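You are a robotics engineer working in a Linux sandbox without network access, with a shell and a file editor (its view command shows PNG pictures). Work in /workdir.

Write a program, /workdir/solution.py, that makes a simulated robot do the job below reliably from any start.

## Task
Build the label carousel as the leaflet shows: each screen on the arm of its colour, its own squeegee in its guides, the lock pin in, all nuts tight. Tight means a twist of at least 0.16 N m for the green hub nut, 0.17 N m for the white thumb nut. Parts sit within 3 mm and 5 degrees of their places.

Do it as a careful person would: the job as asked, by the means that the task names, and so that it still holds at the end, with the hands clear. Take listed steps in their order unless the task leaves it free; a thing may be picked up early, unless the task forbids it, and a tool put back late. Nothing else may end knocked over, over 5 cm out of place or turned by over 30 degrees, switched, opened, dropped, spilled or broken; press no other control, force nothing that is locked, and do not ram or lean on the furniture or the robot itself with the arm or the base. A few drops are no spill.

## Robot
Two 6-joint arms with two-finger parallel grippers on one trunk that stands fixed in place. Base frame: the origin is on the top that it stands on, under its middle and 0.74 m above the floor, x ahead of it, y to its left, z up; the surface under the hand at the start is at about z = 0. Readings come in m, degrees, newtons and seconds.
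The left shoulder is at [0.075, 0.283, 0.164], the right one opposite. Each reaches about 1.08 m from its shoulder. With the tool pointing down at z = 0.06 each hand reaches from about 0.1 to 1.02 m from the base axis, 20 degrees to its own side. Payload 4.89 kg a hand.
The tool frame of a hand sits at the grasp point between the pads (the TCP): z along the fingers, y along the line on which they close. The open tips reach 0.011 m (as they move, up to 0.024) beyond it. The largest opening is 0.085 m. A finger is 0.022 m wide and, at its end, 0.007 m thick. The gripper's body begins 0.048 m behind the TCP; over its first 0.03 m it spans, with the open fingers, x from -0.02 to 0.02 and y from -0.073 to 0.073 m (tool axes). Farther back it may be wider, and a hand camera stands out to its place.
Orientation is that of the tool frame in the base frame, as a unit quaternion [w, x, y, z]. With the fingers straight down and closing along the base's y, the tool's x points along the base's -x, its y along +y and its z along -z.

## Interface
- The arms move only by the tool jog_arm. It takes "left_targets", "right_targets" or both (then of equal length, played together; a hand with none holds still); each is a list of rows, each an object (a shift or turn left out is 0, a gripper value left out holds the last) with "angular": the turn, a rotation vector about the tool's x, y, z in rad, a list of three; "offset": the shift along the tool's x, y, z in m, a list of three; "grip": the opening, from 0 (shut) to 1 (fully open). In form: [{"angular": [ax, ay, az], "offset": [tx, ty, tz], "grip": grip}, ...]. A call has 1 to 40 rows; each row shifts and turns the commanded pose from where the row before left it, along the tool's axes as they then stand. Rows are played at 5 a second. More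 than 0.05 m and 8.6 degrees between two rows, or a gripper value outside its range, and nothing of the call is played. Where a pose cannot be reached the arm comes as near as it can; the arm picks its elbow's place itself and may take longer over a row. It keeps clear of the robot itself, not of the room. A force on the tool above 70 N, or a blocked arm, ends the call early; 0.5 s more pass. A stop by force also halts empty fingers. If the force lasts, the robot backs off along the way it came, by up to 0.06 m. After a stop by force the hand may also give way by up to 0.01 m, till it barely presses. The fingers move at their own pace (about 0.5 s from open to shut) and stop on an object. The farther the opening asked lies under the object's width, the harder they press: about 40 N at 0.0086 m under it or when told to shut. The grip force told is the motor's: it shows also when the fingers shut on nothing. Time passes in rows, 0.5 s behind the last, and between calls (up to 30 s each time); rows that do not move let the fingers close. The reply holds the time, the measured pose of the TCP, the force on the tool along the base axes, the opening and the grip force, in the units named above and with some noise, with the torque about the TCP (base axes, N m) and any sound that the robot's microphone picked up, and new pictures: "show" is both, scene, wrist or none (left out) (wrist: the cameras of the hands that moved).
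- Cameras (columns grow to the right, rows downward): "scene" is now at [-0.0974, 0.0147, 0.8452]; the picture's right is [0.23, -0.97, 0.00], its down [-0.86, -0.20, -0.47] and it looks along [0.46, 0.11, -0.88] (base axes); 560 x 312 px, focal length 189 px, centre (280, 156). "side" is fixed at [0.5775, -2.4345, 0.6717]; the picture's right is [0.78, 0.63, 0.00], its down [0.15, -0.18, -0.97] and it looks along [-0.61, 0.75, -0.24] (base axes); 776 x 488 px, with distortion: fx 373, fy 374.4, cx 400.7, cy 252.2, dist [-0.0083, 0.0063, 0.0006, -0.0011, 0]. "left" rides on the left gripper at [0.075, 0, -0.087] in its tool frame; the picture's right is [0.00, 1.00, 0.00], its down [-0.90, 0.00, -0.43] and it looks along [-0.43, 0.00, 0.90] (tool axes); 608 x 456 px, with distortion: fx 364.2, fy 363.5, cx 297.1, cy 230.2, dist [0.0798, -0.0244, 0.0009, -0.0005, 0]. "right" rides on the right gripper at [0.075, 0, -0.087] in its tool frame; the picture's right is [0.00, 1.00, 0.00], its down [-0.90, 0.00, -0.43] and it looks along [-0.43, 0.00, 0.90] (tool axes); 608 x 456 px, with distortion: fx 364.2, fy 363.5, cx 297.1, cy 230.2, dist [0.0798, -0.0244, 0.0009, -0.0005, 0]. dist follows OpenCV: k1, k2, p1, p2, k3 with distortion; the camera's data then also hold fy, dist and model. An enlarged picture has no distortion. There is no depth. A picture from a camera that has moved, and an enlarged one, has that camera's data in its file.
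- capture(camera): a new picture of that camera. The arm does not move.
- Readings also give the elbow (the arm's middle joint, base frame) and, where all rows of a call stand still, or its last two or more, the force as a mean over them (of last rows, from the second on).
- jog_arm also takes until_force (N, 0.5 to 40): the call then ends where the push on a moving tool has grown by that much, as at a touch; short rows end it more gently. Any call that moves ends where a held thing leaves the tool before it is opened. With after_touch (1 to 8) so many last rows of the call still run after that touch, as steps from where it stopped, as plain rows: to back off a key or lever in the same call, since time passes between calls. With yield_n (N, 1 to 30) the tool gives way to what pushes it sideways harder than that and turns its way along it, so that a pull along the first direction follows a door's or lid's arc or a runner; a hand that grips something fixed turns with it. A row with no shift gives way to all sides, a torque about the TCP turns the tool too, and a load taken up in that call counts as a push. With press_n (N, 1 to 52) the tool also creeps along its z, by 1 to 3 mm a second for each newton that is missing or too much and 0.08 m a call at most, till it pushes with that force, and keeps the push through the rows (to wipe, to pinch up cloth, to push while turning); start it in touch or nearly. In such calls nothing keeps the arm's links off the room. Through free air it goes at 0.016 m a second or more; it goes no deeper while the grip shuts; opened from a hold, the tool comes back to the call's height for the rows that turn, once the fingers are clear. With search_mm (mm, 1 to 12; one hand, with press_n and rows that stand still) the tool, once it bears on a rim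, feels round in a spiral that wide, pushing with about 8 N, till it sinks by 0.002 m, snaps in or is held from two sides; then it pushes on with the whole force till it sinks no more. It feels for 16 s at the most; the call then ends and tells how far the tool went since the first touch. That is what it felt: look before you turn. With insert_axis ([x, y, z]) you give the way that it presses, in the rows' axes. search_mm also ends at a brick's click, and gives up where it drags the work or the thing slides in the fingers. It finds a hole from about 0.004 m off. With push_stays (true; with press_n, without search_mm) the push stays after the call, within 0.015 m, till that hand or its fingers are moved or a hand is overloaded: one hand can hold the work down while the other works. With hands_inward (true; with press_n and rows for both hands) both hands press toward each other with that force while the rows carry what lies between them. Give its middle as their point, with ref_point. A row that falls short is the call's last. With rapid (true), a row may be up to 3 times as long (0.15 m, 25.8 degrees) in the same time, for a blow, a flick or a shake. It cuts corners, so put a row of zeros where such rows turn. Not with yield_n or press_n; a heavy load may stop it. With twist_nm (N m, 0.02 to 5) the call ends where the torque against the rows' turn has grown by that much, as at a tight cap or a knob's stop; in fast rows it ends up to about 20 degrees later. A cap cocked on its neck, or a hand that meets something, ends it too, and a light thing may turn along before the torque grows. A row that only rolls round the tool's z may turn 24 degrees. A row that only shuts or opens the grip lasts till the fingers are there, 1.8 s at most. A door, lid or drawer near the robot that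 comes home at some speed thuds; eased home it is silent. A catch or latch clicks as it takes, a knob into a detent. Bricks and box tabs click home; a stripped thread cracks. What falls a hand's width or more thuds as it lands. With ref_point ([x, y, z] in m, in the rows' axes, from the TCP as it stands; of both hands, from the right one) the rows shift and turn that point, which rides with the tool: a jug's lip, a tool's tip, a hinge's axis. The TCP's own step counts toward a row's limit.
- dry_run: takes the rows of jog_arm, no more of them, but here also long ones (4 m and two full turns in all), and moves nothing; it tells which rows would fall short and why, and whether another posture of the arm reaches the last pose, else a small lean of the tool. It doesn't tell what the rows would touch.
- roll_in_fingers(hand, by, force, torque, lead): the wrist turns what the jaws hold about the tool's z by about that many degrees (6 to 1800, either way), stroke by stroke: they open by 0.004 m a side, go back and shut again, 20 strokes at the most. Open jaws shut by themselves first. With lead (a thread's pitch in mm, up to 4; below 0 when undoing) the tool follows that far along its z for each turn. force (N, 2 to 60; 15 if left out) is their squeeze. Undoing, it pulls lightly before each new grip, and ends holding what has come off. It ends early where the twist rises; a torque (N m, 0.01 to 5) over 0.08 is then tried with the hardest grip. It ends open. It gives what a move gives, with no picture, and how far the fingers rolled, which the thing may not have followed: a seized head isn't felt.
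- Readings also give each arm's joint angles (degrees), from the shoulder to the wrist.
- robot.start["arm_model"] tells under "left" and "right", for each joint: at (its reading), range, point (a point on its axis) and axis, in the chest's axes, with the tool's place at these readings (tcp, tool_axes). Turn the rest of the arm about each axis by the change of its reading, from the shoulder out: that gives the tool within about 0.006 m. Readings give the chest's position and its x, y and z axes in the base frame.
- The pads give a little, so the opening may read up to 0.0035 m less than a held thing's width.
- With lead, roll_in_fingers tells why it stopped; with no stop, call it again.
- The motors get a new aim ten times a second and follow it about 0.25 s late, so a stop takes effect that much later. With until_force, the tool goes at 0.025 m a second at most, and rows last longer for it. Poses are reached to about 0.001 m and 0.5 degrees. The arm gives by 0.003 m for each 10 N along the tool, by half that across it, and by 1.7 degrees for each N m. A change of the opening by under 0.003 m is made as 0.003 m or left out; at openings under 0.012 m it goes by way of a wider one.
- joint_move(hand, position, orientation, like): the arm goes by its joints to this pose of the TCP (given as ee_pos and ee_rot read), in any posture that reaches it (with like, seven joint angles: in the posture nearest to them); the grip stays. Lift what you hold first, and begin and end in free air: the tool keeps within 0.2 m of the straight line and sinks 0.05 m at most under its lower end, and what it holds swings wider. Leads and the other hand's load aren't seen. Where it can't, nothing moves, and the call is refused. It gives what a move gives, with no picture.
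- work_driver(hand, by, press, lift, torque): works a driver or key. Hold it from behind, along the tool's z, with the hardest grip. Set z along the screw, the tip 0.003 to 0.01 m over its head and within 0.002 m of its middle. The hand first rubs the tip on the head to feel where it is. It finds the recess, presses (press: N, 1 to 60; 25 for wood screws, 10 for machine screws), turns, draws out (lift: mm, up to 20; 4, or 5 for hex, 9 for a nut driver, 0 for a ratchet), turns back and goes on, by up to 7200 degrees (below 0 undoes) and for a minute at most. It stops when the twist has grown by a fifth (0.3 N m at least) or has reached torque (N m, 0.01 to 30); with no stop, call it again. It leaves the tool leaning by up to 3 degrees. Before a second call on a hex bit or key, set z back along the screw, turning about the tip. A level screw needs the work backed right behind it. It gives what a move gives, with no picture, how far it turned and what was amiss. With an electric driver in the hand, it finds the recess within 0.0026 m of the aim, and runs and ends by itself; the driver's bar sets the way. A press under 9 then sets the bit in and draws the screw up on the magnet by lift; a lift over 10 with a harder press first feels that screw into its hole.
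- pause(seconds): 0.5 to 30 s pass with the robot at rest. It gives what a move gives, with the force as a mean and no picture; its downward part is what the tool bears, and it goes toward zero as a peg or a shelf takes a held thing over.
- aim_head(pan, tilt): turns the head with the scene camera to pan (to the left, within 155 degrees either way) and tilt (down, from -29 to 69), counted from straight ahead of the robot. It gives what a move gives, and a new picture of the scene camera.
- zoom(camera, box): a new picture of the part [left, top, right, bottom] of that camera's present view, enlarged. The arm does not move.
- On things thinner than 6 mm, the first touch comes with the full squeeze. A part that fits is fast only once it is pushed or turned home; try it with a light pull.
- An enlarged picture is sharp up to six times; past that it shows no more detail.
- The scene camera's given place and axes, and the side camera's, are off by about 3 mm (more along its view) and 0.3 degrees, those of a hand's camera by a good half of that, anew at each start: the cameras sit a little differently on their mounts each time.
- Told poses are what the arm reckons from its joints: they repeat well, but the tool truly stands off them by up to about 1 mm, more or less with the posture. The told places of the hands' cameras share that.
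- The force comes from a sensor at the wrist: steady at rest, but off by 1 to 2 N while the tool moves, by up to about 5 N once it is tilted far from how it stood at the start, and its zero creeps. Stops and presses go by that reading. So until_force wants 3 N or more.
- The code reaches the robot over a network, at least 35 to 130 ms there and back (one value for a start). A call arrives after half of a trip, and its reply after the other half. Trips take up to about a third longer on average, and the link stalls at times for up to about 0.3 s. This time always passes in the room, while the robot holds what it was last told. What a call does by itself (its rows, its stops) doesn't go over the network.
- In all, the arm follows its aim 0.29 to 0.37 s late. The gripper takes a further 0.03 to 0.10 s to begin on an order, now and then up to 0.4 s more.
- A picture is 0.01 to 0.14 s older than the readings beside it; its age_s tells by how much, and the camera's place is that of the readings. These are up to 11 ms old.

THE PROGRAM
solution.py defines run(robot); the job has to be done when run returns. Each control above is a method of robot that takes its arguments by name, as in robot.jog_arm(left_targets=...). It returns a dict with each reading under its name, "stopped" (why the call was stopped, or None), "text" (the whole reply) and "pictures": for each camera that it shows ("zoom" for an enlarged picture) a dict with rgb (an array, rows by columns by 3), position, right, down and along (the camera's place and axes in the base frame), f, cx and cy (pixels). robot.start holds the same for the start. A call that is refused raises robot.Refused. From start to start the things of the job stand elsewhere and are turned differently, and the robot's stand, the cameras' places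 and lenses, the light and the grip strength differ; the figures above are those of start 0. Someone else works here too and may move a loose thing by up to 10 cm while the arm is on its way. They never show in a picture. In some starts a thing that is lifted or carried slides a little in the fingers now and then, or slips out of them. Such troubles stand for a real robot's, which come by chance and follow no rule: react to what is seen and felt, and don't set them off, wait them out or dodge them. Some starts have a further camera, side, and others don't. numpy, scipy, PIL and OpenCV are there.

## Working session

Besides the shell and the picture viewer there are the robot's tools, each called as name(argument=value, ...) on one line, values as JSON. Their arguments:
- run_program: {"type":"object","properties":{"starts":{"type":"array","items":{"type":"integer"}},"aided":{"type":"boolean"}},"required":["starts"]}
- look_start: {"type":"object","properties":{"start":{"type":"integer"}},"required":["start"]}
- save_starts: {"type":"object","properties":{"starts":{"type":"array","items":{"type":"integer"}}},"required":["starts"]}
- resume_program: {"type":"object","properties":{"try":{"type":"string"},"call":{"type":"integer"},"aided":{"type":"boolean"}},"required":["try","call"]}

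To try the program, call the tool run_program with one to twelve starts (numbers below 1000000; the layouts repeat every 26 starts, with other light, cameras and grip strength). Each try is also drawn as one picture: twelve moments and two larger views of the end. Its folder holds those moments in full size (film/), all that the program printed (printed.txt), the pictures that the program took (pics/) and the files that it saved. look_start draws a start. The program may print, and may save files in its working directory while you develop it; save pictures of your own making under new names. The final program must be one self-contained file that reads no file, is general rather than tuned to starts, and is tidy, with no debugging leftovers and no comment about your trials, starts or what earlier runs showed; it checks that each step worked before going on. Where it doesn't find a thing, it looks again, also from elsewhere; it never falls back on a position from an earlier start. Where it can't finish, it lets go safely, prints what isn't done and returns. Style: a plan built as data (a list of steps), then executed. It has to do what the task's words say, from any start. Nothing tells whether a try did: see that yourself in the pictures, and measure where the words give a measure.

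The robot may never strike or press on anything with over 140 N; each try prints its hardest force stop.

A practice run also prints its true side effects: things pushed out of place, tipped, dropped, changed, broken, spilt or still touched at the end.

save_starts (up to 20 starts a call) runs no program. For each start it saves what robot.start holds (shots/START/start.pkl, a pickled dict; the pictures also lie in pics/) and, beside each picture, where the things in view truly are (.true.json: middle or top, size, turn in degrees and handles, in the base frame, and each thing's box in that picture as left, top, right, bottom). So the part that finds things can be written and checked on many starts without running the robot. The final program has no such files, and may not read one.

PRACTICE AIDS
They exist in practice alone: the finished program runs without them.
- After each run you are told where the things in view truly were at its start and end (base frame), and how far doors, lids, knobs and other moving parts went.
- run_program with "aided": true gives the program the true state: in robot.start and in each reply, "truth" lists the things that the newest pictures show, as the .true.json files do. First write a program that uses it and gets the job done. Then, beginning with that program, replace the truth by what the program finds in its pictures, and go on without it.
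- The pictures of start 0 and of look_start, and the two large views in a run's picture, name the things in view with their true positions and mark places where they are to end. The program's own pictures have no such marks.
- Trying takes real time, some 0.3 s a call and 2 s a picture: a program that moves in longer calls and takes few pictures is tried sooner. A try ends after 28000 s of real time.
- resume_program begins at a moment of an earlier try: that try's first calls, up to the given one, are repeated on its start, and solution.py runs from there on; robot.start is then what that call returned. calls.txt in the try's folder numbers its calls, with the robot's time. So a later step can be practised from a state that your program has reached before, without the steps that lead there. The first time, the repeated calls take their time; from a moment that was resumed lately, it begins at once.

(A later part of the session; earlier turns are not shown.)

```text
[29 t78 c19]   check bearing ring (398.2 158.0 -0.0 yaw 0.0 lean 0.0) score 0.97 n 163 col 0.47 OK pic 29
[30 t78 c19]   check collar (158.8 156.4 -0.0 yaw 0.0 lean 0.0) score 0.98 n 143 col 0.18 OK pic 30
[31 t78 c20]   check red screen (220.2 326.4 -0.3 yaw 80.9 lean 0.1) score 0.96 n 417 col 0.41 OK pic 31
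[32 t78 c20]   check platen (141.2 284.8 -0.2 yaw 104.5 lean 0.1) score 0.96 n 293 col 0.05 OK pic 32
[33 t78 c20]   check black screen (277.9 175.1 -0.2 yaw -86.6 lean 0.1) score 0.93 n 475 col 0.38 OK pic 33
[34 t78 c20]   check rotor (398.7 498.8 -0.0 yaw -179.9 lean 0.0) score 0.84 n 214 col 0.33 OK pic 34
[35 t78 c21]   check base (408.5 263.2 -0.2 yaw -179.5 lean 0.0) score 0.78 n 286 col 0.07 OK pic 35
[36 t78 c21]   check lock pin (318.5 377.6 7.0 yaw 87.0 lean 90.0) score 0.78 n 76 col 0.52 OK pic 36
[37 t78 c21]   check hub nut (98.1 129.9 0.0 yaw -0.0 lean 0.0) score 0.94 n 162 col 1.26 no pic 37
[38 t78 c21]   check thumb nut (497.5 262.0 -0.0 yaw -0.0 lean 0.0) score 0.96 n 130 col 0.58 OK pic 38
[39 t78 c21]   check thumb nut (295.9 -53.1 -0.0 yaw -0.0 lean 0.0) score 0.96 n 129 col 0.67 OK pic 39
[40 t78 c21]   check thumb nut (249.1 -59.3 -0.0 yaw -0.0 lean 0.0) score 0.95 n 129 col 0.58 OK pic 40
[41 t78 c21]   check thumb nut (238.6 -205.8 0.0 yaw -0.0 lean 0.0) score 0.53 n 7 col 1.47 no pic 41
[42 t78 c21]   check thumb nut (198.4 -123.3 -0.0 yaw 0.0 lean 0.0) score 0.96 n 130 col 0.71 OK pic 42
[47 t107 c25]   check blue screen (525.2 299.4 -0.1 yaw 90.1 lean 0.0) score 0.96 n 501 col 0.39 OK pic 47
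[50 t113 c25]   check hub nut (97.7 130.0 0.0 yaw -0.0 lean 0.0) score 0.93 n 161 col 0.37 OK pic 50
[50 t113 c25] STATE 0

start 6: the program ran to its end; ended at 121 s after 56 calls; force stops 0; side effects: none; picture: runs/010_start6/film.png
truly, at the start (base frame, m): carousel base middle [0.19, 0.243, 0.047], turned 90.0 degrees; white platen middle [0.526, 0.204, 0.006], turned 163.0 degrees; brass bearing ring middle [0.651, -0.08, 0.004], turned -142.0 degrees; four-armed rotor middle [0.395, 0.443, 0.017], turned -86.0 degrees; white collar middle [0.199, -0.085, 0.004], turned -116.0 degrees; yellow screen middle [0.419, 0.078, 0.014], turned -108.0 degrees; small yellow squeegee middle [0.517, -0.069, 0.033], turned -90.0 degrees; red screen middle [0.179, 0.422, 0.014], turned -171.0 degrees; small red squeegee middle [0.449, -0.069, 0.033], turned -90.0 degrees; blue screen middle [0.525, 0.353, 0.014], turned 180.0 degrees; small blue squeegee middle [0.551, -0.069, 0.033], turned -90.0 degrees; black screen middle [0.236, 0.097, 0.014], turned -1.0 degrees; small black squeegee middle [0.483, -0.069, 0.033], turned -90.0 degrees; orange lock pin middle [0.347, 0.189, 0.007], turned 8.0 degrees; green hub nut middle [0.345, -0.053, 0.008], turned 170.0 degrees; white thumb nut middle [0.581, -0.15, 0.008], turned -118.0 degrees
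truly, at the end (base frame, m): carousel base middle [0.19, 0.243, 0.047], turned 90.0 degrees; white platen middle [0.526, 0.204, 0.006], turned 163.0 degrees; brass bearing ring middle [0.651, -0.08, 0.004], turned -142.0 degrees; four-armed rotor middle [0.395, 0.443, 0.017], turned -86.0 degrees; white collar middle [0.199, -0.085, 0.004], turned -116.0 degrees; yellow screen middle [0.419, 0.078, 0.014], turned -108.0 degrees; small yellow squeegee middle [0.517, -0.069, 0.033], turned -90.0 degrees; red screen middle [0.179, 0.422, 0.014], turned -171.0 degrees; small red squeegee middle [0.449, -0.069, 0.033], turned -90.0 degrees; blue screen middle [0.525, 0.353, 0.014], turned 180.0 degrees; small blue squeegee middle [0.551, -0.069, 0.033], turned -90.0 degrees; black screen middle [0.236, 0.097, 0.014], turned -1.0 degrees; small black squeegee middle [0.483, -0.069, 0.033], turned -90.0 degrees; orange lock pin middle [0.347, 0.189, 0.007], turned 8.0 degrees; green hub nut middle [0.345, -0.053, 0.008], turned 170.0 degrees; white thumb nut middle [0.581, -0.15, 0.008], turned -118.0 degrees
ount [-0.56 -0.42 -2.61 -0.06 -0.07 -0.01] rack (498.6 -69.5 -0.1 yaw 0.0 lean 0.3) score 0.87 5
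[28 t81 c21]   check platen (525.8 203.9 0.0 yaw 73.4 lean 0.0) score 0.98 n 292 col 0.12 OK pic 28
[29 t81 c21]   check collar (198.4 -85.9 0.0 yaw 0.0 lean 0.0) score 0.96 n 140 col 0.04 OK pic 29
[30 t81 c21]   check lock pin (347.4 189.6 7.0 yaw 34.7 lean 90.0) score 0.78 n 80 col 0.56 OK pic 30
[31 t81 c21]   check yellow screen (518.1 44.7 0.2 yaw 161.7 lean 0.0) score 0.87 n 472 col 0.55 OK pic 31
[32 t81 c21]   check black screen (236.1 200.8 0.1 yaw -90.4 lean 0.0) score 0.93 n 473 col 0.31 OK pic 32
[33 t81 c21]   check red screen (195.4 318.8 -0.0 yaw 99.4 lean 0.1) score 0.94 n 333 col 0.63 OK pic 33
[34 t81 c22]   check base (127.8 243.0 -0.1 yaw -0.6 lean 0.0) score 0.73 n 351 col 0.10 OK pic 34
[35 t81 c22]   check rotor (394.7 443.2 0.1 yaw -176.4 lean 0.1) score 0.79 n 278 col 0.43 OK pic 35
[36 t81 c22]   check thumb nut (355.1 253.4 0.0 yaw 0.0 lean 0.0) score 0.89 n 9 col 0.13 no pic 36
[37 t81 c22]   check thumb nut (137.5 98.0 -0.0 yaw -0.0 lean 0.0) score 0.96 n 130 col 0.91 OK pic 37
[38 t81 c22]   check bearing ring (359.4 253.2 -0.0 yaw 0.0 lean 0.0) score 0.56 n 33 col 1.27 no pic 38
[39 t81 c22]   check hub nut (345.1 -53.2 -0.0 yaw -0.0 lean 0.0) score 0.93 n 159 col 0.59 OK pic 39
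[40 t81 c22]   check bearing ring (381.9 317.8 0.0 yaw 0.0 lean 0.0) score 0.19 n 9 col 0.75 no pic 40
[41 t81 c22]   check bearing ring (190.4 -11.1 -0.0 yaw 0.0 lean 0.0) score 0.29 n 49 col 1.05 no pic 41
[44 t103 c24]   check bearing ring (649.7 -80.4 -0.1 yaw -0.0 lean 0.0) score 0.95 n 159 col 0.47 OK pic 44
[45 t103 c24]   check thumb nut (353.2 254.5 -0.0 yaw -0.0 lean 0.0) score 0.92 n 126 col 0.82 OK pic 45
[46 t103 c24]   check thumb nut (700.8 289.8 0.0 yaw -0.0 lean 0.0) score 0.50 n 69 col 1.22 no pic 46
[47 t103 c25]   check thumb nut (579.0 -150.4 -0.0 yaw 0.0 lean 0.0) score 0.93 n 122 col 0.27 OK pic 47
[50 t112 c26]   check blue screen (524.8 246.4 -0.0 yaw 90.0 lean 0.0) score 0.91 n 478 col 0.31 OK pic 50
[51 t112 c26]   check thumb nut (744.9 224.5 -0.0 yaw -0.0 lean 0.0) score 0.42 n 57 col 1.54 no pic 51
[52 t112 c26]   check thumb nut (378.4 313.3 0.0 yaw -0.0 lean 0.0) score 0.44 n 14 col 1.64 no pic 52
[55 t119 c27]   check thumb nut (234.5 -258.3 -0.0 yaw 0.0 lean 0.0) score 0.79 n 5 col 1.22 no pic 55
[56 t119 c27]   check thumb nut (189.6 -13.0 -0.0 yaw -0.0 lean 0.0) score 0.93 n 122 col 0.32 OK pic 56
[56 t119 c27] STATE 0

start 8: the program ran to its end; ended at 116 s after 53 calls; force stops 0; side effects: none; picture: runs/010_start8/film.png
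truly, at the start (base frame, m): carousel base middle [0.347, 0.482, 0.047], turned -91.0 degrees; white platen middle [0.404, 0.35, 0.006], turned -80.0 degrees; brass bearing ring middle [0.285, 0.124, 0.004], turned -165.0 degrees; four-armed rotor middle [0.394, 0.677, 0.017], turned -89.0 degrees; white collar middle [0.63, 0.168, 0.004], turned -65.0 degrees; yellow screen middle [0.519, 0.333, 0.014], turned 0.0 degrees; small yellow squeegee middle [0.517, 0.181, 0.033], turned -90.0 degrees; red screen middle [0.127, 0.619, 0.014], turned -40.0 degrees; small red squeegee middle [0.449, 0.181, 0.033], turned -90.0 degrees; blue screen middle [0.525, 0.603, 0.014], turned 180.0 degrees; small blue squeegee middle [0.551, 0.181, 0.033], turned -90.0 degrees; black screen middle [0.298, 0.265, 0.014], turned -2.0 degrees; small black squeegee middle [0.483, 0.181, 0.033], turned -90.0 degrees; green hub nut middle [0.198, 0.275, 0.008], turned -3.0 degrees; white thumb nut middle [0.179, 0.191, 0.008], turned -134.0 degrees; white thumb nut middle [0.712, 0.208, 0.008], turned -127.0 degrees
truly, at the end (base frame, m): carousel base middle [0.347, 0.482, 0.047], turned -91.0 degrees; white platen middle [0.404, 0.35, 0.006], turned -80.0 degrees; brass bearing ring middle [0.285, 0.124, 0.004], turned -165.0 degrees; four-armed rotor middle [0.394, 0.677, 0.017], turned -89.0 degrees; yellow screen middle [0.519, 0.333, 0.014], turned 0.0 degrees; small yellow squeegee middle [0.517, 0.181, 0.033], turned -90.0 degrees; red screen middle [0.127, 0.619, 0.014], turned -40.0 degrees; small red squeegee middle [0.449, 0.181, 0.033], turned -90.0 degrees; blue screen middle [0.525, 0.603, 0.014], turned 180.0 degrees; small blue squeegee middle [0.551, 0.181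, 0.033], turned -90.0 degrees; black screen middle [0.298, 0.265, 0.014], turned -2.0 degrees; small black squeegee middle [0.483, 0.181, 0.033], turned -90.0 degrees; green hub nut middle [0.198, 0.275, 0.008], turned -3.0 degrees; white thumb nut middle [0.179, 0.191, 0.008], turned -134.0 degrees; white thumb nut middle [0.19, 0.086, 0.008], turned 36.0 degrees; white thumb nut middle [0.095, 0.241, 0.008], turned -25.0 degrees
[2 t3 c1] room (501.1 182.3 0.0 yaw -0.2 lean 0.0)
[13 t32 c3] mount [-0.29 -1.85 -1.53 -0.14 -0.16  0.13] rack (500.2 181.3 0.0 yaw -0.2 lean 0.0) score 0.85 5
[25 t69 c5] mount [ 1.01  0.71 -1.3   0.09  0.08  0.02] rack (500.1 181.2 -0.0 yaw 0.0 lean 0.1) score 0.87 5
[28 t76 c19]   check blue screen (525.9 497.8 -0.0 yaw 90.0 lean 0.1) score 0.93 n 526 col 0.38 OK pic 28
[29 t76 c19]   check red screen (195.2 698.6 -0.5 yaw -130.4 lean 0.2) score 0.92 n 501 col 0.51 OK pic 29
[30 t76 c19]   check collar (397.4 682.2 -0.0 yaw 0.0 lean 0.0) score 0.47 n 68 col 0.04 no pic 30
[31 t76 c20]   check black screen (301.8 369.0 -0.0 yaw -91.7 lean 0.0) score 0.94 n 412 col 0.61 OK pic 31
[32 t76 c20]   check base (408.4 480.4 -0.2 yaw 178.9 lean 0.0) score 0.78 n 324 col 0.08 OK pic 32
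[33 t76 c20]   check hub nut (199.1 275.0 0.0 yaw -0.0 lean 0.0) score 0.94 n 162 col 0.79 OK pic 33
[34 t76 c20]   check rotor (394.6 676.9 -0.1 yaw -179.0 lean 0.1) score 0.90 n 611 col 0.47 OK pic 34
[35 t76 c21]   check platen (405.0 349.2 -0.1 yaw 10.1 lean 0.0) score 0.99 n 269 col 0.46 OK pic 35
[36 t76 c21]   check lock pin (269.4 371.1 7.0 yaw -94.2 lean 90.0) score 0.82 n 83 col 0.15 OK pic 36
[37 t76 c21]   check collar (637.3 365.7 0.0 yaw 0.0 lean 0.0) score 0.35 n 52 col 1.37 no pic 37
[38 t76 c21]   check bearing ring (520.2 388.9 -0.0 yaw -0.0 lean 0.0) score 0.31 n 28 col 0.80 no pic 38
[39 t76 c21]   check thumb nut (104.3 466.7 -0.0 yaw 0.0 lean 0.0) score 0.33 n 44 col 1.24 no pic 39
[42 t99 c24]   check collar (629.3 168.5 -0.0 yaw -0.0 lean 0.0) score 0.98 n 143 col 0.24 OK pic 42
[43 t99 c24]   check yellow screen (518.2 437.8 -0.0 yaw -89.8 lean 0.0) score 0.94 n 527 col 0.34 OK pic 43
[44 t99 c25]   check bearing ring (284.7 124.6 0.0 yaw 0.0 lean 0.0) score 0.97 n 162 col 1.02 OK pic 44
[45 t99 c25]   check thumb nut (711.2 208.6 -0.0 yaw 0.0 lean 0.0) score 0.95 n 129 col 0.74 OK pic 45
[46 t99 c25]   check thumb nut (94.9 241.9 -0.0 yaw 0.0 lean 0.0) score 0.94 n 128 col 0.62 OK pic 46
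[47 t99 c25]   check thumb nut (238.8 -13.8 0.0 yaw 0.0 lean 0.0) score 0.35 n 1 col 1.50 no pic 47
[48 t99 c25]   check thumb nut (178.9 191.1 -0.0 yaw 0.0 lean 0.0) score 0.86 n 116 col 1.62 no pic 48
[52 t115 c26]   check thumb nut (190.2 86.8 -0.0 yaw 0.0 lean 0.0) score 0.96 n 126 col 0.66 OK pic 52
[53 t115 c26]   check thumb nut (179.2 191.1 -0.0 yaw 0.0 lean 0.0) score 0.96 n 129 col 0.33 OK pic 53
[53 t115 c26] STATE 0

start 13: the program ran to its end; ended at 116 s after 53 calls; force stops 0; side effects: none; picture: runs/010_start13/film.png
truly, at the start (base frame, m): carousel base middle [0.186, 0.257, 0.047], turned 90.0 degrees; white platen middle [0.335, 0.133, 0.006], turned 23.0 degrees; brass bearing ring middle [0.566, -0.061, 0.004], turned 169.0 degrees; four-armed rotor middle [0.347, 0.436, 0.017], turned -89.0 degrees; yellow screen middle [0.475, 0.068, 0.014], turned 0.0 degrees; small yellow squeegee middle [0.467, -0.069, 0.033], turned -90.0 degrees; red screen middle [0.198, 0.423, 0.014], turned -172.0 degrees; small red squeegee middle [0.399, -0.069, 0.033], turned -90.0 degrees; blue screen middle [0.475, 0.353, 0.014], turned -180.0 degrees; small blue squeegee middle [0.501, -0.069, 0.033], turned -90.0 degrees; black screen middle [0.221, 0.058, 0.014], turned 0.0 degrees; small black squeegee middle [0.433, -0.069, 0.033], turned -90.0 degrees; orange lock pin middle [0.453, 0.209, 0.007], turned 132.0 degrees; white thumb nut middle [0.304, -0.019, 0.008], turned -119.0 degrees; white thumb nut middle [0.484, -0.175, 0.008], turned 12.0 degrees; exposure tube middle [0.365, -0.14, 0.02], turned -90.0 degrees
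truly, at the end (base frame, m): carousel base middle [0.186, 0.257, 0.047], turned 90.0 degrees; white platen middle [0.335, 0.133, 0.006], turned 23.0 degrees; brass bearing ring middle [0.566, -0.061, 0.004], turned 169.0 degrees; four-armed rotor middle [0.347, 0.436, 0.017], turned -89.0 degrees; yellow screen middle [0.475, 0.068, 0.014], turned 0.0 degrees; small yellow squeegee middle [0.467, -0.069, 0.033], turned -90.0 degrees; red screen middle [0.198, 0.423, 0.014], turned -172.0 degrees; small red squeegee middle [0.399, -0.069, 0.033], turned -90.0 degrees; blue screen middle [0.475, 0.353, 0.014], turned -180.0 degrees; small blue squeegee middle [0.501, -0.069, 0.033], turned -90.0 degrees; black screen middle [0.221, 0.058, 0.014], turned 0.0 degrees; small black squeegee middle [0.433, -0.069, 0.033], turned -90.0 degrees; orange lock pin middle [0.453, 0.209, 0.007], turned 132.0 degrees; white thumb nut middle [0.304, -0.019, 0.008], turned -119.0 degrees; white thumb nut middle [0.484, -0.175, 0.008], turned 12.0 degrees; light switch rocker middle [0.2, 0.535, 0.453], turned to 7.0 degrees (shut -7.0, open 7.0)
truly, parts that move: light switch rocker turns from -7 (shut) to 7 (open) degrees: 7 at the start, 7 to 7 on the way, 7 at the end
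] mount [-0.49 -0.13 -0.61 -0.12 -0.06 -0.08] rack (449.6 -68.9 -0.0 yaw -0.0 lean 0.1) score 0.86 5
[25 t69 c6] mount [-0.43  1.39 -2.12 -0.1   0.18  0.12] rack (450.6 -68.8 -0.1 yaw 0.1 lean 0.1) score 0.90 5
[28 t79 c21]   check red screen (212.9 319.5 -0.1 yaw 97.8 lean 0.0) score 0.93 n 318 col 0.52 OK pic 28
[29 t79 c21]   check yellow screen (475.3 172.2 -0.1 yaw -90.0 lean 0.0) score 0.93 n 448 col 0.51 OK pic 29
[30 t79 c21]   check lock pin (453.1 208.2 7.0 yaw 39.7 lean 90.0) score 0.81 n 79 col 0.58 OK pic 30
[31 t79 c21]   check black screen (222.5 162.3 -0.1 yaw -90.4 lean 0.0) score 0.94 n 478 col 0.28 OK pic 31
[32 t79 c21]   check collar (191.5 -155.4 0.0 yaw -0.0 lean 0.0) score 0.98 n 142 col 0.18 OK pic 32
[33 t79 c21]   check rotor (347.7 435.9 -0.0 yaw -178.6 lean 0.1) score 0.86 n 318 col 0.48 OK pic 33
[34 t79 c22]   check platen (335.0 133.5 -0.1 yaw 112.6 lean 0.0) score 0.99 n 277 col 0.03 OK pic 34
[35 t79 c22]   check hub nut (165.5 -67.2 0.0 yaw -0.0 lean 0.0) score 0.94 n 162 col 0.67 OK pic 35
[36 t79 c22]   check base (119.5 256.4 -0.2 yaw 0.3 lean 0.1) score 0.38 n 180 col 0.09 no pic 36
[37 t79 c22]   check bearing ring (115.2 272.6 0.1 yaw 0.0 lean 0.0) score 0.50 n 83 col 1.36 no pic 37
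[38 t79 c22]   check thumb nut (304.5 -18.5 -0.0 yaw -0.0 lean 0.0) score 0.95 n 128 col 0.53 OK pic 38
[39 t79 c22]   check thumb nut (187.7 -263.0 0.0 yaw 0.0 lean 0.0) score 0.04 n 0 col 1.28 no pic 39
[40 t79 c22]   check bearing ring (111.0 143.3 -0.0 yaw -0.0 lean 0.0) score 0.24 n 40 col 1.20 no pic 40
[41 t79 c23]   check base (461.2 -224.2 -0.0 yaw -179.6 lean 0.0) score 0.29 n 29 col 1.47 no pic 41
[42 t79 c23]   check thumb nut (108.4 141.5 -0.0 yaw 0.0 lean 0.0) score 0.96 n 130 col 0.51 OK pic 42
[43 t79 c23]   check base (270.5 -225.7 -0.0 yaw 2.9 lean 0.0) score 0.33 n 73 col 1.35 no pic 43
[46 t101 c26]   check bearing ring (567.0 -61.2 -0.1 yaw 0.0 lean 0.0) score 0.96 n 161 col 0.50 OK pic 46
[47 t101 c27]   check thumb nut (485.1 -174.7 -0.0 yaw 0.0 lean 0.0) score 0.96 n 126 col 0.58 OK pic 47
[48 t101 c27]   check base (213.9 151.8 0.0 yaw -90.0 lean 0.1) score 0.44 n 79 col 1.09 no pic 48
[49 t101 c27]   check thumb nut (303.4 -88.1 -0.0 yaw -0.0 lean 0.0) score 0.96 n 130 col 1.12 OK pic 49
[52 t112 c31]   check blue screen (475.7 248.4 -0.0 yaw 90.1 lean 0.1) score 0.95 n 497 col 0.17 OK pic 52
[53 t112 c31]   check base (125.2 256.6 -0.1 yaw 0.6 lean 0.0) score 0.67 n 264 col 0.48 OK pic 53
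[53 t112 c31] STATE 0

start 14: the program ran to its end; ended at 119 s after 55 calls; force stops 0; side effects: none; picture: runs/010_start14/film.png
truly, at the start (base frame, m): carousel base middle [0.259, 0.233, 0.047], turned -93.0 degrees; white platen middle [0.309, 0.04, 0.006], turned 58.0 degrees; brass bearing ring middle [0.538, -0.145, 0.004], turned -25.0 degrees; four-armed rotor middle [0.35, 0.448, 0.017], turned -90.0 degrees; yellow screen middle [0.477, 0.075, 0.014], turned -2.0 degrees; small yellow squeegee middle [0.467, -0.069, 0.033], turned -90.0 degrees; red screen middle [0.04, 0.258, 0.014], turned -82.0 degrees; small red squeegee middle [0.399, -0.069, 0.033], turned -90.0 degrees; blue screen middle [0.476, 0.402, 0.014], turned 179.0 degrees; small blue squeegee middle [0.501, -0.069, 0.033], turned -90.0 degrees; black screen middle [0.15, 0.029, 0.014], turned 85.0 degrees; exposure tube middle [0.365, -0.14, 0.02], turned -90.0 degrees; light switch rocker middle [0.2, 0.535, 0.453], turned to 7.0 degrees (shut -7.0, open 7.0); carousel leaflet middle [0.641, 0.218, 0.133], turned -89.0 degrees; exposure tube middle [0.365, -0.178, 0.02], turned -90.0 degrees; exposure tube middle [0.365, -0.216, 0.02], turned -90.0 degrees
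truly, at the end (base frame, m): carousel base middle [0.259, 0.233, 0.047], turned -93.0 degrees; white platen middle [0.309, 0.04, 0.006], turned 58.0 degrees; brass bearing ring middle [0.538, -0.145, 0.004], turned -25.0 degrees; four-armed rotor middle [0.35, 0.448, 0.017], turned -90.0 degrees; yellow screen middle [0.477, 0.075, 0.014], turned -2.0 degrees; small yellow squeegee middle [0.467, -0.069, 0.033], turned -90.0 degrees; red screen middle [0.04, 0.258, 0.014], turned -82.0 degrees; small red squeegee middle [0.399, -0.069, 0.033], turned -90.0 degrees; blue screen middle [0.476, 0.402, 0.014], turned 179.0 degrees; small blue squeegee middle [0.501, -0.069, 0.033], turned -90.0 degrees; black screen middle [0.15, 0.029, 0.014], turned 85.0 degrees; small black squeegee middle [0.433, -0.069, 0.033], turned -90.0 degrees; white thumb nut middle [0.079, 0.151, 0.008], turned -93.0 degrees; exposure box leaflet middle [0.642, -0.45, 0.133], turned -90.0 degrees; exposure tube middle [0.365, -0.14, 0.02], turned -90.0 degrees; exposure tube middle [0.365, -0.178, 0.02], turned -90.0 degrees
truly, parts that move: light switch rocker turns from -7 (shut) to 7 (open) degrees: 7 at the start, 7 to 7 on the way, 7 at the end
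 mount [-1.92  0.8  -2.69 -0.   -0.02 -0.07] rack (450.1 -68.9 -0.0 yaw 0.1 lean 0.1) score 0.90 5
[25 t66 c5] mount [ 0.04  0.97 -1.63  0.05 -0.02  0.04] rack (449.8 -69.0 -0.1 yaw -0.0 lean 0.1) score 0.88 5
[28 t76 c19]   check yellow screen (480.0 179.2 -0.0 yaw -91.6 lean 0.0) score 0.89 n 404 col 0.29 OK pic 28
[29 t76 c20]   check red screen (143.8 273.9 -0.1 yaw -171.6 lean 0.0) score 0.94 n 437 col 0.32 OK pic 29
[30 t76 c20]   check black screen (45.5 39.3 -0.2 yaw -5.2 lean 0.0) score 0.88 n 475 col 0.42 OK pic 30
[31 t76 c20]   check collar (202.9 111.2 0.0 yaw 0.0 lean 0.0) score 0.93 n 125 col 0.30 OK pic 31
[32 t76 c20]   check platen (308.8 40.6 0.1 yaw 147.7 lean 0.0) score 0.97 n 267 col 0.28 OK pic 32
[33 t76 c20]   check lock pin (284.8 137.6 7.0 yaw 68.5 lean 90.0) score 0.76 n 71 col 0.50 OK pic 33
[34 t76 c20]   check rotor (350.3 448.4 0.0 yaw 180.0 lean 0.1) score 0.83 n 259 col 0.46 OK pic 34
[35 t76 c21]   check hub nut (228.5 -209.5 0.0 yaw 0.0 lean 0.0) score 0.92 n 159 col 0.88 OK pic 35
[36 t76 c21]   check base (315.7 229.7 -0.1 yaw 176.9 lean 0.1) score 0.40 n 139 col 0.23 no pic 36
[37 t76 c21]   check thumb nut (278.5 -41.6 -0.0 yaw -0.0 lean 0.0) score 0.94 n 128 col 0.48 OK pic 37
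[38 t76 c21]   check bearing ring (224.5 -70.8 -0.0 yaw 0.0 lean 0.0) score 0.31 n 51 col 1.71 no pic 38
[39 t76 c21]   check thumb nut (90.2 -147.3 -0.0 yaw -0.0 lean 0.0) score 0.94 n 127 col 0.56 OK pic 39
[40 t76 c21]   check thumb nut (220.7 -70.6 -0.0 yaw -0.0 lean 0.0) score 0.95 n 128 col 0.55 OK pic 40
[41 t76 c21]   check thumb nut (332.9 315.6 -0.0 yaw 0.0 lean 0.0) score 0.42 n 3 col 1.72 no pic 41
[42 t76 c22]   check base (462.5 -183.9 -0.0 yaw -179.7 lean 0.0) score 0.48 n 47 col 1.22 no pic 42
[43 t76 c22]   check bearing ring (81.5 154.3 0.0 yaw -0.0 lean 0.0) score 0.21 n 35 col 1.32 no pic 43
[46 t96 c26]   check bearing ring (537.5 -145.1 -0.1 yaw 0.0 lean 0.0) score 0.95 n 148 col 0.23 OK pic 46
[47 t96 c26]   check thumb nut (483.5 -41.6 0.0 yaw -0.0 lean 0.0) score 0.00 n 0 col 1.56 no pic 47
[50 t108 c31]   check blue screen (474.8 297.7 -0.1 yaw 89.0 lean 0.0) score 0.91 n 498 col 0.44 OK pic 50
[51 t108 c31]   check base (320.4 229.6 -0.1 yaw 176.6 lean 0.0) score 0.70 n 238 col 0.22 OK pic 51
[52 t108 c31]   check thumb nut (330.5 314.7 -0.0 yaw -0.0 lean 0.0) score 0.22 n 2 col 1.60 no pic 52
[55 t118 c32]   check thumb nut (79.5 151.2 -0.0 yaw 0.0 lean 0.0) score 0.94 n 127 col 0.74 OK pic 55
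[55 t118 c32] STATE 0

start 17: the program ran to its end; ended at 117 s after 52 calls; force stops 0; side effects: none; picture: runs/010_start17/film.png
truly, at the start (base frame, m): carousel base middle [0.289, 0.41, 0.047], turned -90.0 degrees; white platen middle [0.095, 0.302, 0.006], turned -63.0 degrees; brass bearing ring middle [0.08, 0.191, 0.004], turned -101.0 degrees; four-armed rotor middle [0.346, 0.64, 0.017], turned -87.0 degrees; white collar middle [0.531, 0.061, 0.004], turned -38.0 degrees; yellow screen middle [0.48, 0.308, 0.014], turned -2.0 degrees; small yellow squeegee middle [0.467, 0.131, 0.033], turned -90.0 degrees; red screen middle [0.083, 0.582, 0.014], turned -48.0 degrees; small red squeegee middle [0.399, 0.131, 0.033], turned -90.0 degrees; blue screen middle [0.478, 0.484, 0.014], turned -180.0 degrees; small blue squeegee middle [0.501, 0.131, 0.033], turned -90.0 degrees; black screen middle [0.235, 0.249, 0.014], turned 11.0 degrees; small black squeegee middle [0.433, 0.131, 0.033], turned -90.0 degrees; orange lock pin middle [0.401, 0.52, 0.007], turned 71.0 degrees; green hub nut middle [0.201, 0.011, 0.008], turned -56.0 degrees; white thumb nut middle [0.137, 0.029, 0.008], turned -166.0 degrees
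truly, at the end (base frame, m): carousel base middle [0.289, 0.41, 0.047], turned -90.0 degrees; white platen middle [0.095, 0.302, 0.006], turned -63.0 degrees; four-armed rotor middle [0.346, 0.64, 0.017], turned -87.0 degrees; yellow screen middle [0.48, 0.308, 0.014], turned -2.0 degrees; small yellow squeegee middle [0.467, 0.131, 0.033], turned -90.0 degrees; red screen middle [0.083, 0.582, 0.014], turned -48.0 degrees; small red squeegee middle [0.399, 0.131, 0.033], turned -90.0 degrees; blue screen middle [0.478, 0.484, 0.014], turned -180.0 degrees; small blue squeegee middle [0.501, 0.131, 0.033], turned -90.0 degrees; black screen middle [0.235, 0.249, 0.014], turned 11.0 degrees; small black squeegee middle [0.433, 0.131, 0.033], turned -90.0 degrees; orange lock pin middle [0.401, 0.52, 0.007], turned 71.0 degrees; green hub nut middle [0.201, 0.011, 0.008], turned -56.0 degrees; white thumb nut middle [0.137, 0.029, 0.008], turned -166.0 degrees; black rubber spacer middle [0.185, -0.065, 0.005], turned -90.0 degrees; exposure box leaflet middle [0.642, -0.25, 0.133], turned -90.0 degrees
[2 t3 c1] room (452.3 131.2 0.0 yaw -0.1 lean 0.0)
[13 t32 c3] mount [-0.67 -1.22 -1.9   0.04 -0.01 -0.12] rack (451.3 131.1 0.0 yaw 0.0 lean 0.1) score 0.88 5
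[25 t69 c5] mount [ 2.21  3.18 -1.69 -0.01 -0.8   1.18] rack (450.8 130.3 -0.1 yaw -1.4 lean 0.2) score 0.73 5
[29 t82 c20]   check bearing ring (86.4 195.4 -0.1 yaw -0.0 lean 0.1) score 0.93 n 156 col 0.18 OK pic 29
[30 t82 c20]   check collar (532.5 56.4 0.0 yaw -0.0 lean 0.0) score 0.99 n 144 col 0.13 OK pic 30
[31 t82 c20]   check platen (104.8 305.4 -0.0 yaw 25.6 lean 0.0) score 0.95 n 88 col 0.52 OK pic 31
[32 t82 c21]   check blue screen (487.9 373.6 -0.2 yaw 89.0 lean 0.1) score 0.93 n 358 col 0.60 OK pic 32
[33 t82 c21]   check black screen (223.9 352.5 -1.4 yaw -80.0 lean 0.5) score 0.86 n 366 col 0.30 OK pic 33
[34 t82 c21]   check yellow screen (493.2 407.8 -1.0 yaw -93.4 lean 0.3) score 0.93 n 519 col 0.73 OK pic 34
[35 t82 c21]   check base (360.2 407.2 -0.3 yaw 178.8 lean 0.2) score 0.69 n 297 col 0.05 OK pic 35
[36 t82 c21]   check thumb nut (138.3 33.2 -0.0 yaw -0.0 lean 0.0) score 0.96 n 129 col 1.18 no pic 36
[37 t82 c21]   check hub nut (202.1 13.5 -0.0 yaw -0.0 lean 0.0) score 0.94 n 162 col 1.24 no pic 37
[38 t82 c22]   check lock pin (436.8 -31.1 7.0 yaw 85.7 lean 90.0) score 0.00 n 0 col 1.55 no pic 38
[39 t82 c22]   check thumb nut (337.4 128.3 -0.0 yaw -0.0 lean 0.0) score 0.96 n 129 col 0.60 OK pic 39
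[40 t82 c22]   check thumb nut (254.5 139.7 -0.0 yaw 0.0 lean 0.0) score 0.96 n 130 col 0.62 OK pic 40
[41 t82 c22]   check thumb nut (146.9 118.1 -0.0 yaw -0.0 lean 0.0) score 0.94 n 127 col 0.55 OK pic 41
[44 t106 c26]   check red screen (164.3 652.9 -0.2 yaw -139.1 lean 0.1) score 0.92 n 527 col 0.19 OK pic 44
[45 t106 c26]   check rotor (349.2 636.4 -0.7 yaw -178.6 lean 0.3) score 0.87 n 569 col 0.49 OK pic 45
[46 t106 c26]   check lock pin (400.3 516.2 7.0 yaw -23.1 lean 90.0) score 0.72 n 69 col 0.21 OK pic 46
[47 t106 c26]   check thumb nut (102.2 374.3 0.0 yaw -0.0 lean 0.0) score 0.58 n 78 col 1.26 no pic 47
[48 t106 c26]   check thumb nut (104.5 469.5 0.0 yaw 0.0 lean 0.0) score 0.51 n 69 col 1.26 no pic 48
[51 t115 c28]   check thumb nut (133.9 24.1 -0.0 yaw 0.0 lean 0.0) score 0.96 n 130 col 0.71 OK pic 51
[52 t115 c28]   check hub nut (198.1 4.2 0.0 yaw 0.0 lean 0.0) score 0.94 n 162 col 0.67 OK pic 52
[52 t115 c28] STATE 0

start 18: the program ran to its end; ended at 132 s after 56 calls; force stops 0; side effects: none; picture: runs/010_start18/film.png
truly, at the start (base frame, m): carousel base middle [0.306, 0.572, 0.047], turned -87.0 degrees; white platen middle [0.384, 0.431, 0.006], turned -59.0 degrees; brass bearing ring middle [0.653, 0.349, 0.004], turned -37.0 degrees; four-armed rotor middle [0.4, 0.798, 0.017], turned -90.0 degrees; white collar middle [0.107, 0.3, 0.004], turned 86.0 degrees; yellow screen middle [0.505, 0.474, 0.014], turned 2.0 degrees; small yellow squeegee middle [0.517, 0.281, 0.033], turned -90.0 degrees; red screen middle [0.178, 0.766, 0.014], turned -126.0 degrees; small red squeegee middle [0.449, 0.281, 0.033], turned -90.0 degrees; blue screen middle [0.525, 0.703, 0.014], turned 180.0 degrees; small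 blue squeegee middle [0.551, 0.281, 0.033], turned -90.0 degrees; black screen middle [0.272, 0.405, 0.014], turned 0.0 degrees; small black squeegee middle [0.483, 0.281, 0.033], turned -90.0 degrees; orange lock pin middle [0.132, 0.56, 0.007], turned 158.0 degrees; green hub nut middle [0.618, 0.228, 0.008], turned 150.0 degrees; white thumb nut middle [0.312, 0.3, 0.008], turned 107.0 degrees
truly, at the end (base frame, m): carousel base middle [0.306, 0.572, 0.047], turned -87.0 degrees; white platen middle [0.384, 0.431, 0.006], turned -59.0 degrees; four-armed rotor middle [0.4, 0.798, 0.017], turned -90.0 degrees; white collar middle [0.107, 0.3, 0.004], turned 86.0 degrees; yellow screen middle [0.505, 0.474, 0.014], turned 2.0 degrees; small yellow squeegee middle [0.517, 0.281, 0.033], turned -90.0 degrees; red screen middle [0.178, 0.766, 0.014], turned -126.0 degrees; small red squeegee middle [0.449, 0.281, 0.033], turned -90.0 degrees; blue screen middle [0.525, 0.703, 0.014], turned 180.0 degrees; small blue squeegee middle [0.551, 0.281, 0.033], turned -90.0 degrees; black screen middle [0.272, 0.405, 0.014], turned 0.0 degrees; small black squeegee middle [0.483, 0.281, 0.033], turned -90.0 degrees; orange lock pin middle [0.132, 0.56, 0.007], turned 158.0 degrees; green hub nut middle [0.618, 0.228, 0.008], turned 150.0 degrees; white thumb nut middle [0.238, 0.183, 0.008], turned -172.0 degrees
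[2 t3 c1] room (500.2 281.0 0.0 yaw -0.0 lean 0.0)
[14 t41 c3] mount [-0.91 -1.44 -0.42  0.02 -0.    0.07] rack (499.7 280.5 0.0 yaw -0.1 lean 0.1) score 0.88 5
[25 t75 c5] mount [-1.86 -1.45 -1.17  0.12  0.07 -0.02] rack (500.4 281.2 0.0 yaw 0.0 lean 0.1) score 0.89 5
[28 t82 c20]   check platen (384.9 431.3 -0.0 yaw 31.1 lean 0.0) score 0.98 n 286 col 0.08 OK pic 28
[29 t82 c20]   check blue screen (526.0 598.9 -0.0 yaw 90.0 lean 0.2) score 0.94 n 529 col 0.42 OK pic 29
[30 t82 c21]   check yellow screen (501.5 579.4 -0.0 yaw -87.6 lean 0.0) score 0.94 n 240 col 0.37 OK pic 30
[31 t82 c21]   check red screen (263.9 706.2 -0.0 yaw 144.5 lean 0.1) score 0.95 n 522 col 0.30 OK pic 31
[32 t82 c21]   check black screen (272.9 510.6 0.1 yaw -90.4 lean 0.2) score 0.91 n 492 col 0.41 OK pic 32
[33 t82 c21]   check collar (404.0 805.1 -0.1 yaw 0.0 lean 0.0) score 0.49 n 71 col 0.41 no pic 33
[34 t82 c21]   check rotor (400.8 798.9 0.2 yaw -180.0 lean 0.1) score 0.89 n 568 col 0.47 OK pic 34
[35 t82 c22]   check base (367.6 576.3 -0.4 yaw -176.7 lean 0.0) score 0.73 n 271 col 0.08 OK pic 35
[36 t82 c22]   check thumb nut (149.9 358.2 -0.0 yaw -0.0 lean 0.0) score 0.95 n 129 col 0.75 OK pic 36
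[37 t82 c22]   check lock pin (649.0 490.4 7.0 yaw -89.9 lean 90.0) score 0.55 n 51 col 2.10 no pic 37
[38 t82 c22]   check collar (649.3 533.3 -0.0 yaw 0.0 lean 0.0) score 0.43 n 54 col 1.84 no pic 38
[39 t82 c22]   check bearing ring (641.9 694.2 -0.0 yaw 0.0 lean 0.0) score 0.31 n 46 col 0.94 no pic 39
[42 t106 c26]   check collar (107.9 300.2 -0.0 yaw 0.0 lean 0.0) score 0.96 n 140 col 0.14 OK pic 42
[43 t106 c26]   check bearing ring (654.0 349.4 -0.1 yaw 0.0 lean 0.0) score 0.97 n 162 col 0.54 OK pic 43
[44 t106 c26]   check hub nut (618.4 228.4 0.0 yaw 0.0 lean 0.0) score 0.93 n 160 col 0.70 OK pic 44
[45 t106 c26]   check thumb nut (500.0 253.4 -0.0 yaw -0.0 lean 0.0) score 0.15 n 1 col 0.85 no pic 45
[46 t106 c26]   check thumb nut (532.2 127.0 -0.0 yaw 0.0 lean 0.0) score 0.96 n 129 col 0.70 OK pic 46
[47 t106 c26]   check thumb nut (312.2 300.2 -0.0 yaw 0.0 lean 0.0) score 0.95 n 128 col 0.45 OK pic 47
[48 t106 c26]   check thumb nut (238.9 183.9 -0.0 yaw -0.0 lean 0.0) score 0.96 n 130 col 0.78 OK pic 48
[51 t117 c28]   check lock pin (501.8 252.1 7.0 yaw -0.5 lean 90.0) score 0.00 n 0 col 1.33 no pic 51
[56 t130 c31]   check lock pin (133.1 562.5 7.0 yaw 69.3 lean 90.0) score 0.76 n 76 col 0.53 OK pic 56
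[56 t130 c31] STATE 0

start 19: the program ran to its end; ended at 396 s after 197 calls; force stops 0; side effects: none; picture: runs/010_start19/film.png
truly, at the start (base frame, m): carousel base middle [0.35, 0.585, 0.047], turned -98.0 degrees; white platen middle [0.137, 0.579, 0.006], turned -105.0 degrees; brass bearing ring middle [0.629, 0.309, 0.004], turned 152.0 degrees; four-armed rotor middle [0.4, 0.798, 0.017], turned -90.0 degrees; white collar middle [0.537, 0.127, 0.004], turned 16.0 degrees; yellow screen middle [0.525, 0.417, 0.014], turned 0.0 degrees; small yellow squeegee middle [0.517, 0.281, 0.033], turned -90.0 degrees; red screen middle [0.155, 0.713, 0.014], turned 5.0 degrees; small red squeegee middle [0.449, 0.281, 0.033], turned -90.0 degrees; blue screen middle [0.525, 0.703, 0.014], turned 180.0 degrees; small blue squeegee middle [0.551, 0.281, 0.033], turned -90.0 degrees; black screen middle [0.3, 0.381, 0.014], turned -81.0 degrees; small black squeegee middle [0.483, 0.281, 0.033], turned -90.0 degrees; orange lock pin middle [0.391, 0.476, 0.007], turned 83.0 degrees; white thumb nut middle [0.419, 0.435, 0.008], turned -110.0 degrees; white thumb nut middle [0.286, 0.47, 0.008], turned 142.0 degrees
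truly, at the end (base frame, m): carousel base middle [0.35, 0.585, 0.047], turned -98.0 degrees; white platen middle [0.137, 0.579, 0.006], turned -105.0 degrees; four-armed rotor middle [0.4, 0.798, 0.017], turned -90.0 degrees; yellow screen middle [0.525, 0.417, 0.014], turned 0.0 degrees; red screen middle [0.155, 0.713, 0.014], turned 5.0 degrees; small red squeegee middle [0.449, 0.281, 0.033], turned -90.0 degrees; blue screen middle [0.525, 0.703, 0.014], turned 180.0 degrees; black screen middle [0.3, 0.381, 0.014], turned -81.0 degrees; orange lock pin middle [0.391, 0.476, 0.007], turned 83.0 degrees; white thumb nut middle [0.419, 0.435, 0.008], turned -110.0 degrees; white thumb nut middle [0.286, 0.47, 0.008], turned 142.0 degrees; white thumb nut middle [0.187, 0.48, 0.008], turned 175.0 degrees
c 131
[132 t204 c76]   check red screen (146.3 816.8 0.0 yaw -85.0 lean 0.1) score 0.91 n 474 col 1.31 no pic 132
[133 t204 c76]   check thumb nut (107.5 456.4 0.0 yaw -0.0 lean 0.0) score 0.52 n 11 col 0.82 no pic 133
[136 t214 c83]   check rotor (400.4 797.6 -0.1 yaw -180.0 lean 0.0) score 0.87 n 355 col 1.19 no pic 136
[137 t214 c83]   check red screen (146.5 816.9 -0.2 yaw -85.1 lean 0.0) score 0.92 n 448 col 1.32 no pic 137
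[138 t214 c83]   check thumb nut (387.2 865.4 0.0 yaw -0.0 lean 0.0) score 0.40 n 54 col 1.34 no pic 138
[139 t214 c83]   check thumb nut (278.3 877.0 0.0 yaw -0.0 lean 0.0) score 0.23 n 31 col 1.56 no pic 139
[143 t231 c89]   check yellow screen (525.2 521.3 -0.4 yaw -90.0 lean 0.0) score 0.94 n 302 col 0.72 OK pic 143
[146 t243 c91]   check blue screen (525.0 596.8 -0.1 yaw 90.0 lean 0.1) score 0.90 n 456 col 1.32 no pic 146
[147 t243 c92]   check rotor (400.3 796.7 -0.3 yaw 180.0 lean 0.2) score 0.82 n 440 col 1.19 no pic 147
[148 t243 c92]   check thumb nut (397.9 801.4 0.0 yaw -0.0 lean 0.0) score 0.38 n 52 col 1.15 no pic 148
[149 t243 c92]   check thumb nut (230.9 600.9 -0.0 yaw -0.0 lean 0.0) score 0.00 n 0 col 1.38 no pic 149
[152 t255 c95]   check thumb nut (358.0 209.1 -0.0 yaw -0.0 lean 0.0) score 0.00 n 0 col 0.27 no pic 152
[153 t255 c95]   check thumb nut (229.0 90.8 0.0 yaw -0.0 lean 0.0) score 0.36 n 14 col 1.32 no pic 153
[154 t255 c95]   check thumb nut (179.8 290.9 -0.0 yaw -0.0 lean 0.0) score 0.91 n 123 col 0.91 OK pic 154
[161 t279 c102]   check blue screen (525.4 597.0 -0.2 yaw 90.0 lean 0.0) score 0.89 n 466 col 1.33 no pic 161
[162 t279 c102]   check rotor (400.5 797.0 -0.1 yaw -180.0 lean 0.0) score 0.77 n 514 col 1.19 no pic 162
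[170 t312 c110]   check blue screen (525.6 597.2 -0.1 yaw 90.0 lean 0.1) score 0.97 n 249 col 1.36 no pic 170
[171 t312 c110]   check rotor (400.5 797.3 -0.1 yaw -180.0 lean 0.0) score 0.88 n 420 col 1.01 OK pic 171
[179 t341 c116]   check blue screen (525.1 597.0 -0.2 yaw 90.0 lean 0.0) score 0.95 n 498 col 1.33 no pic 179
[182 t348 c119]   check red screen (146.3 817.2 -0.2 yaw -85.1 lean 0.0) score 0.91 n 449 col 1.33 no pic 182
[187 t364 c122]   check blue screen (525.1 596.5 -0.2 yaw 90.0 lean 0.1) score 0.94 n 491 col 1.05 OK pic 187
[190 t374 c123]   check red screen (146.1 816.9 -0.5 yaw -85.0 lean 0.0) score 0.93 n 500 col 1.57 no pic 190
[197 t395 c126]   check red screen (146.6 816.6 -0.3 yaw -85.0 lean 0.1) score 0.93 n 508 col 0.32 OK pic 197
[197 t395 c126] STATE 0
```

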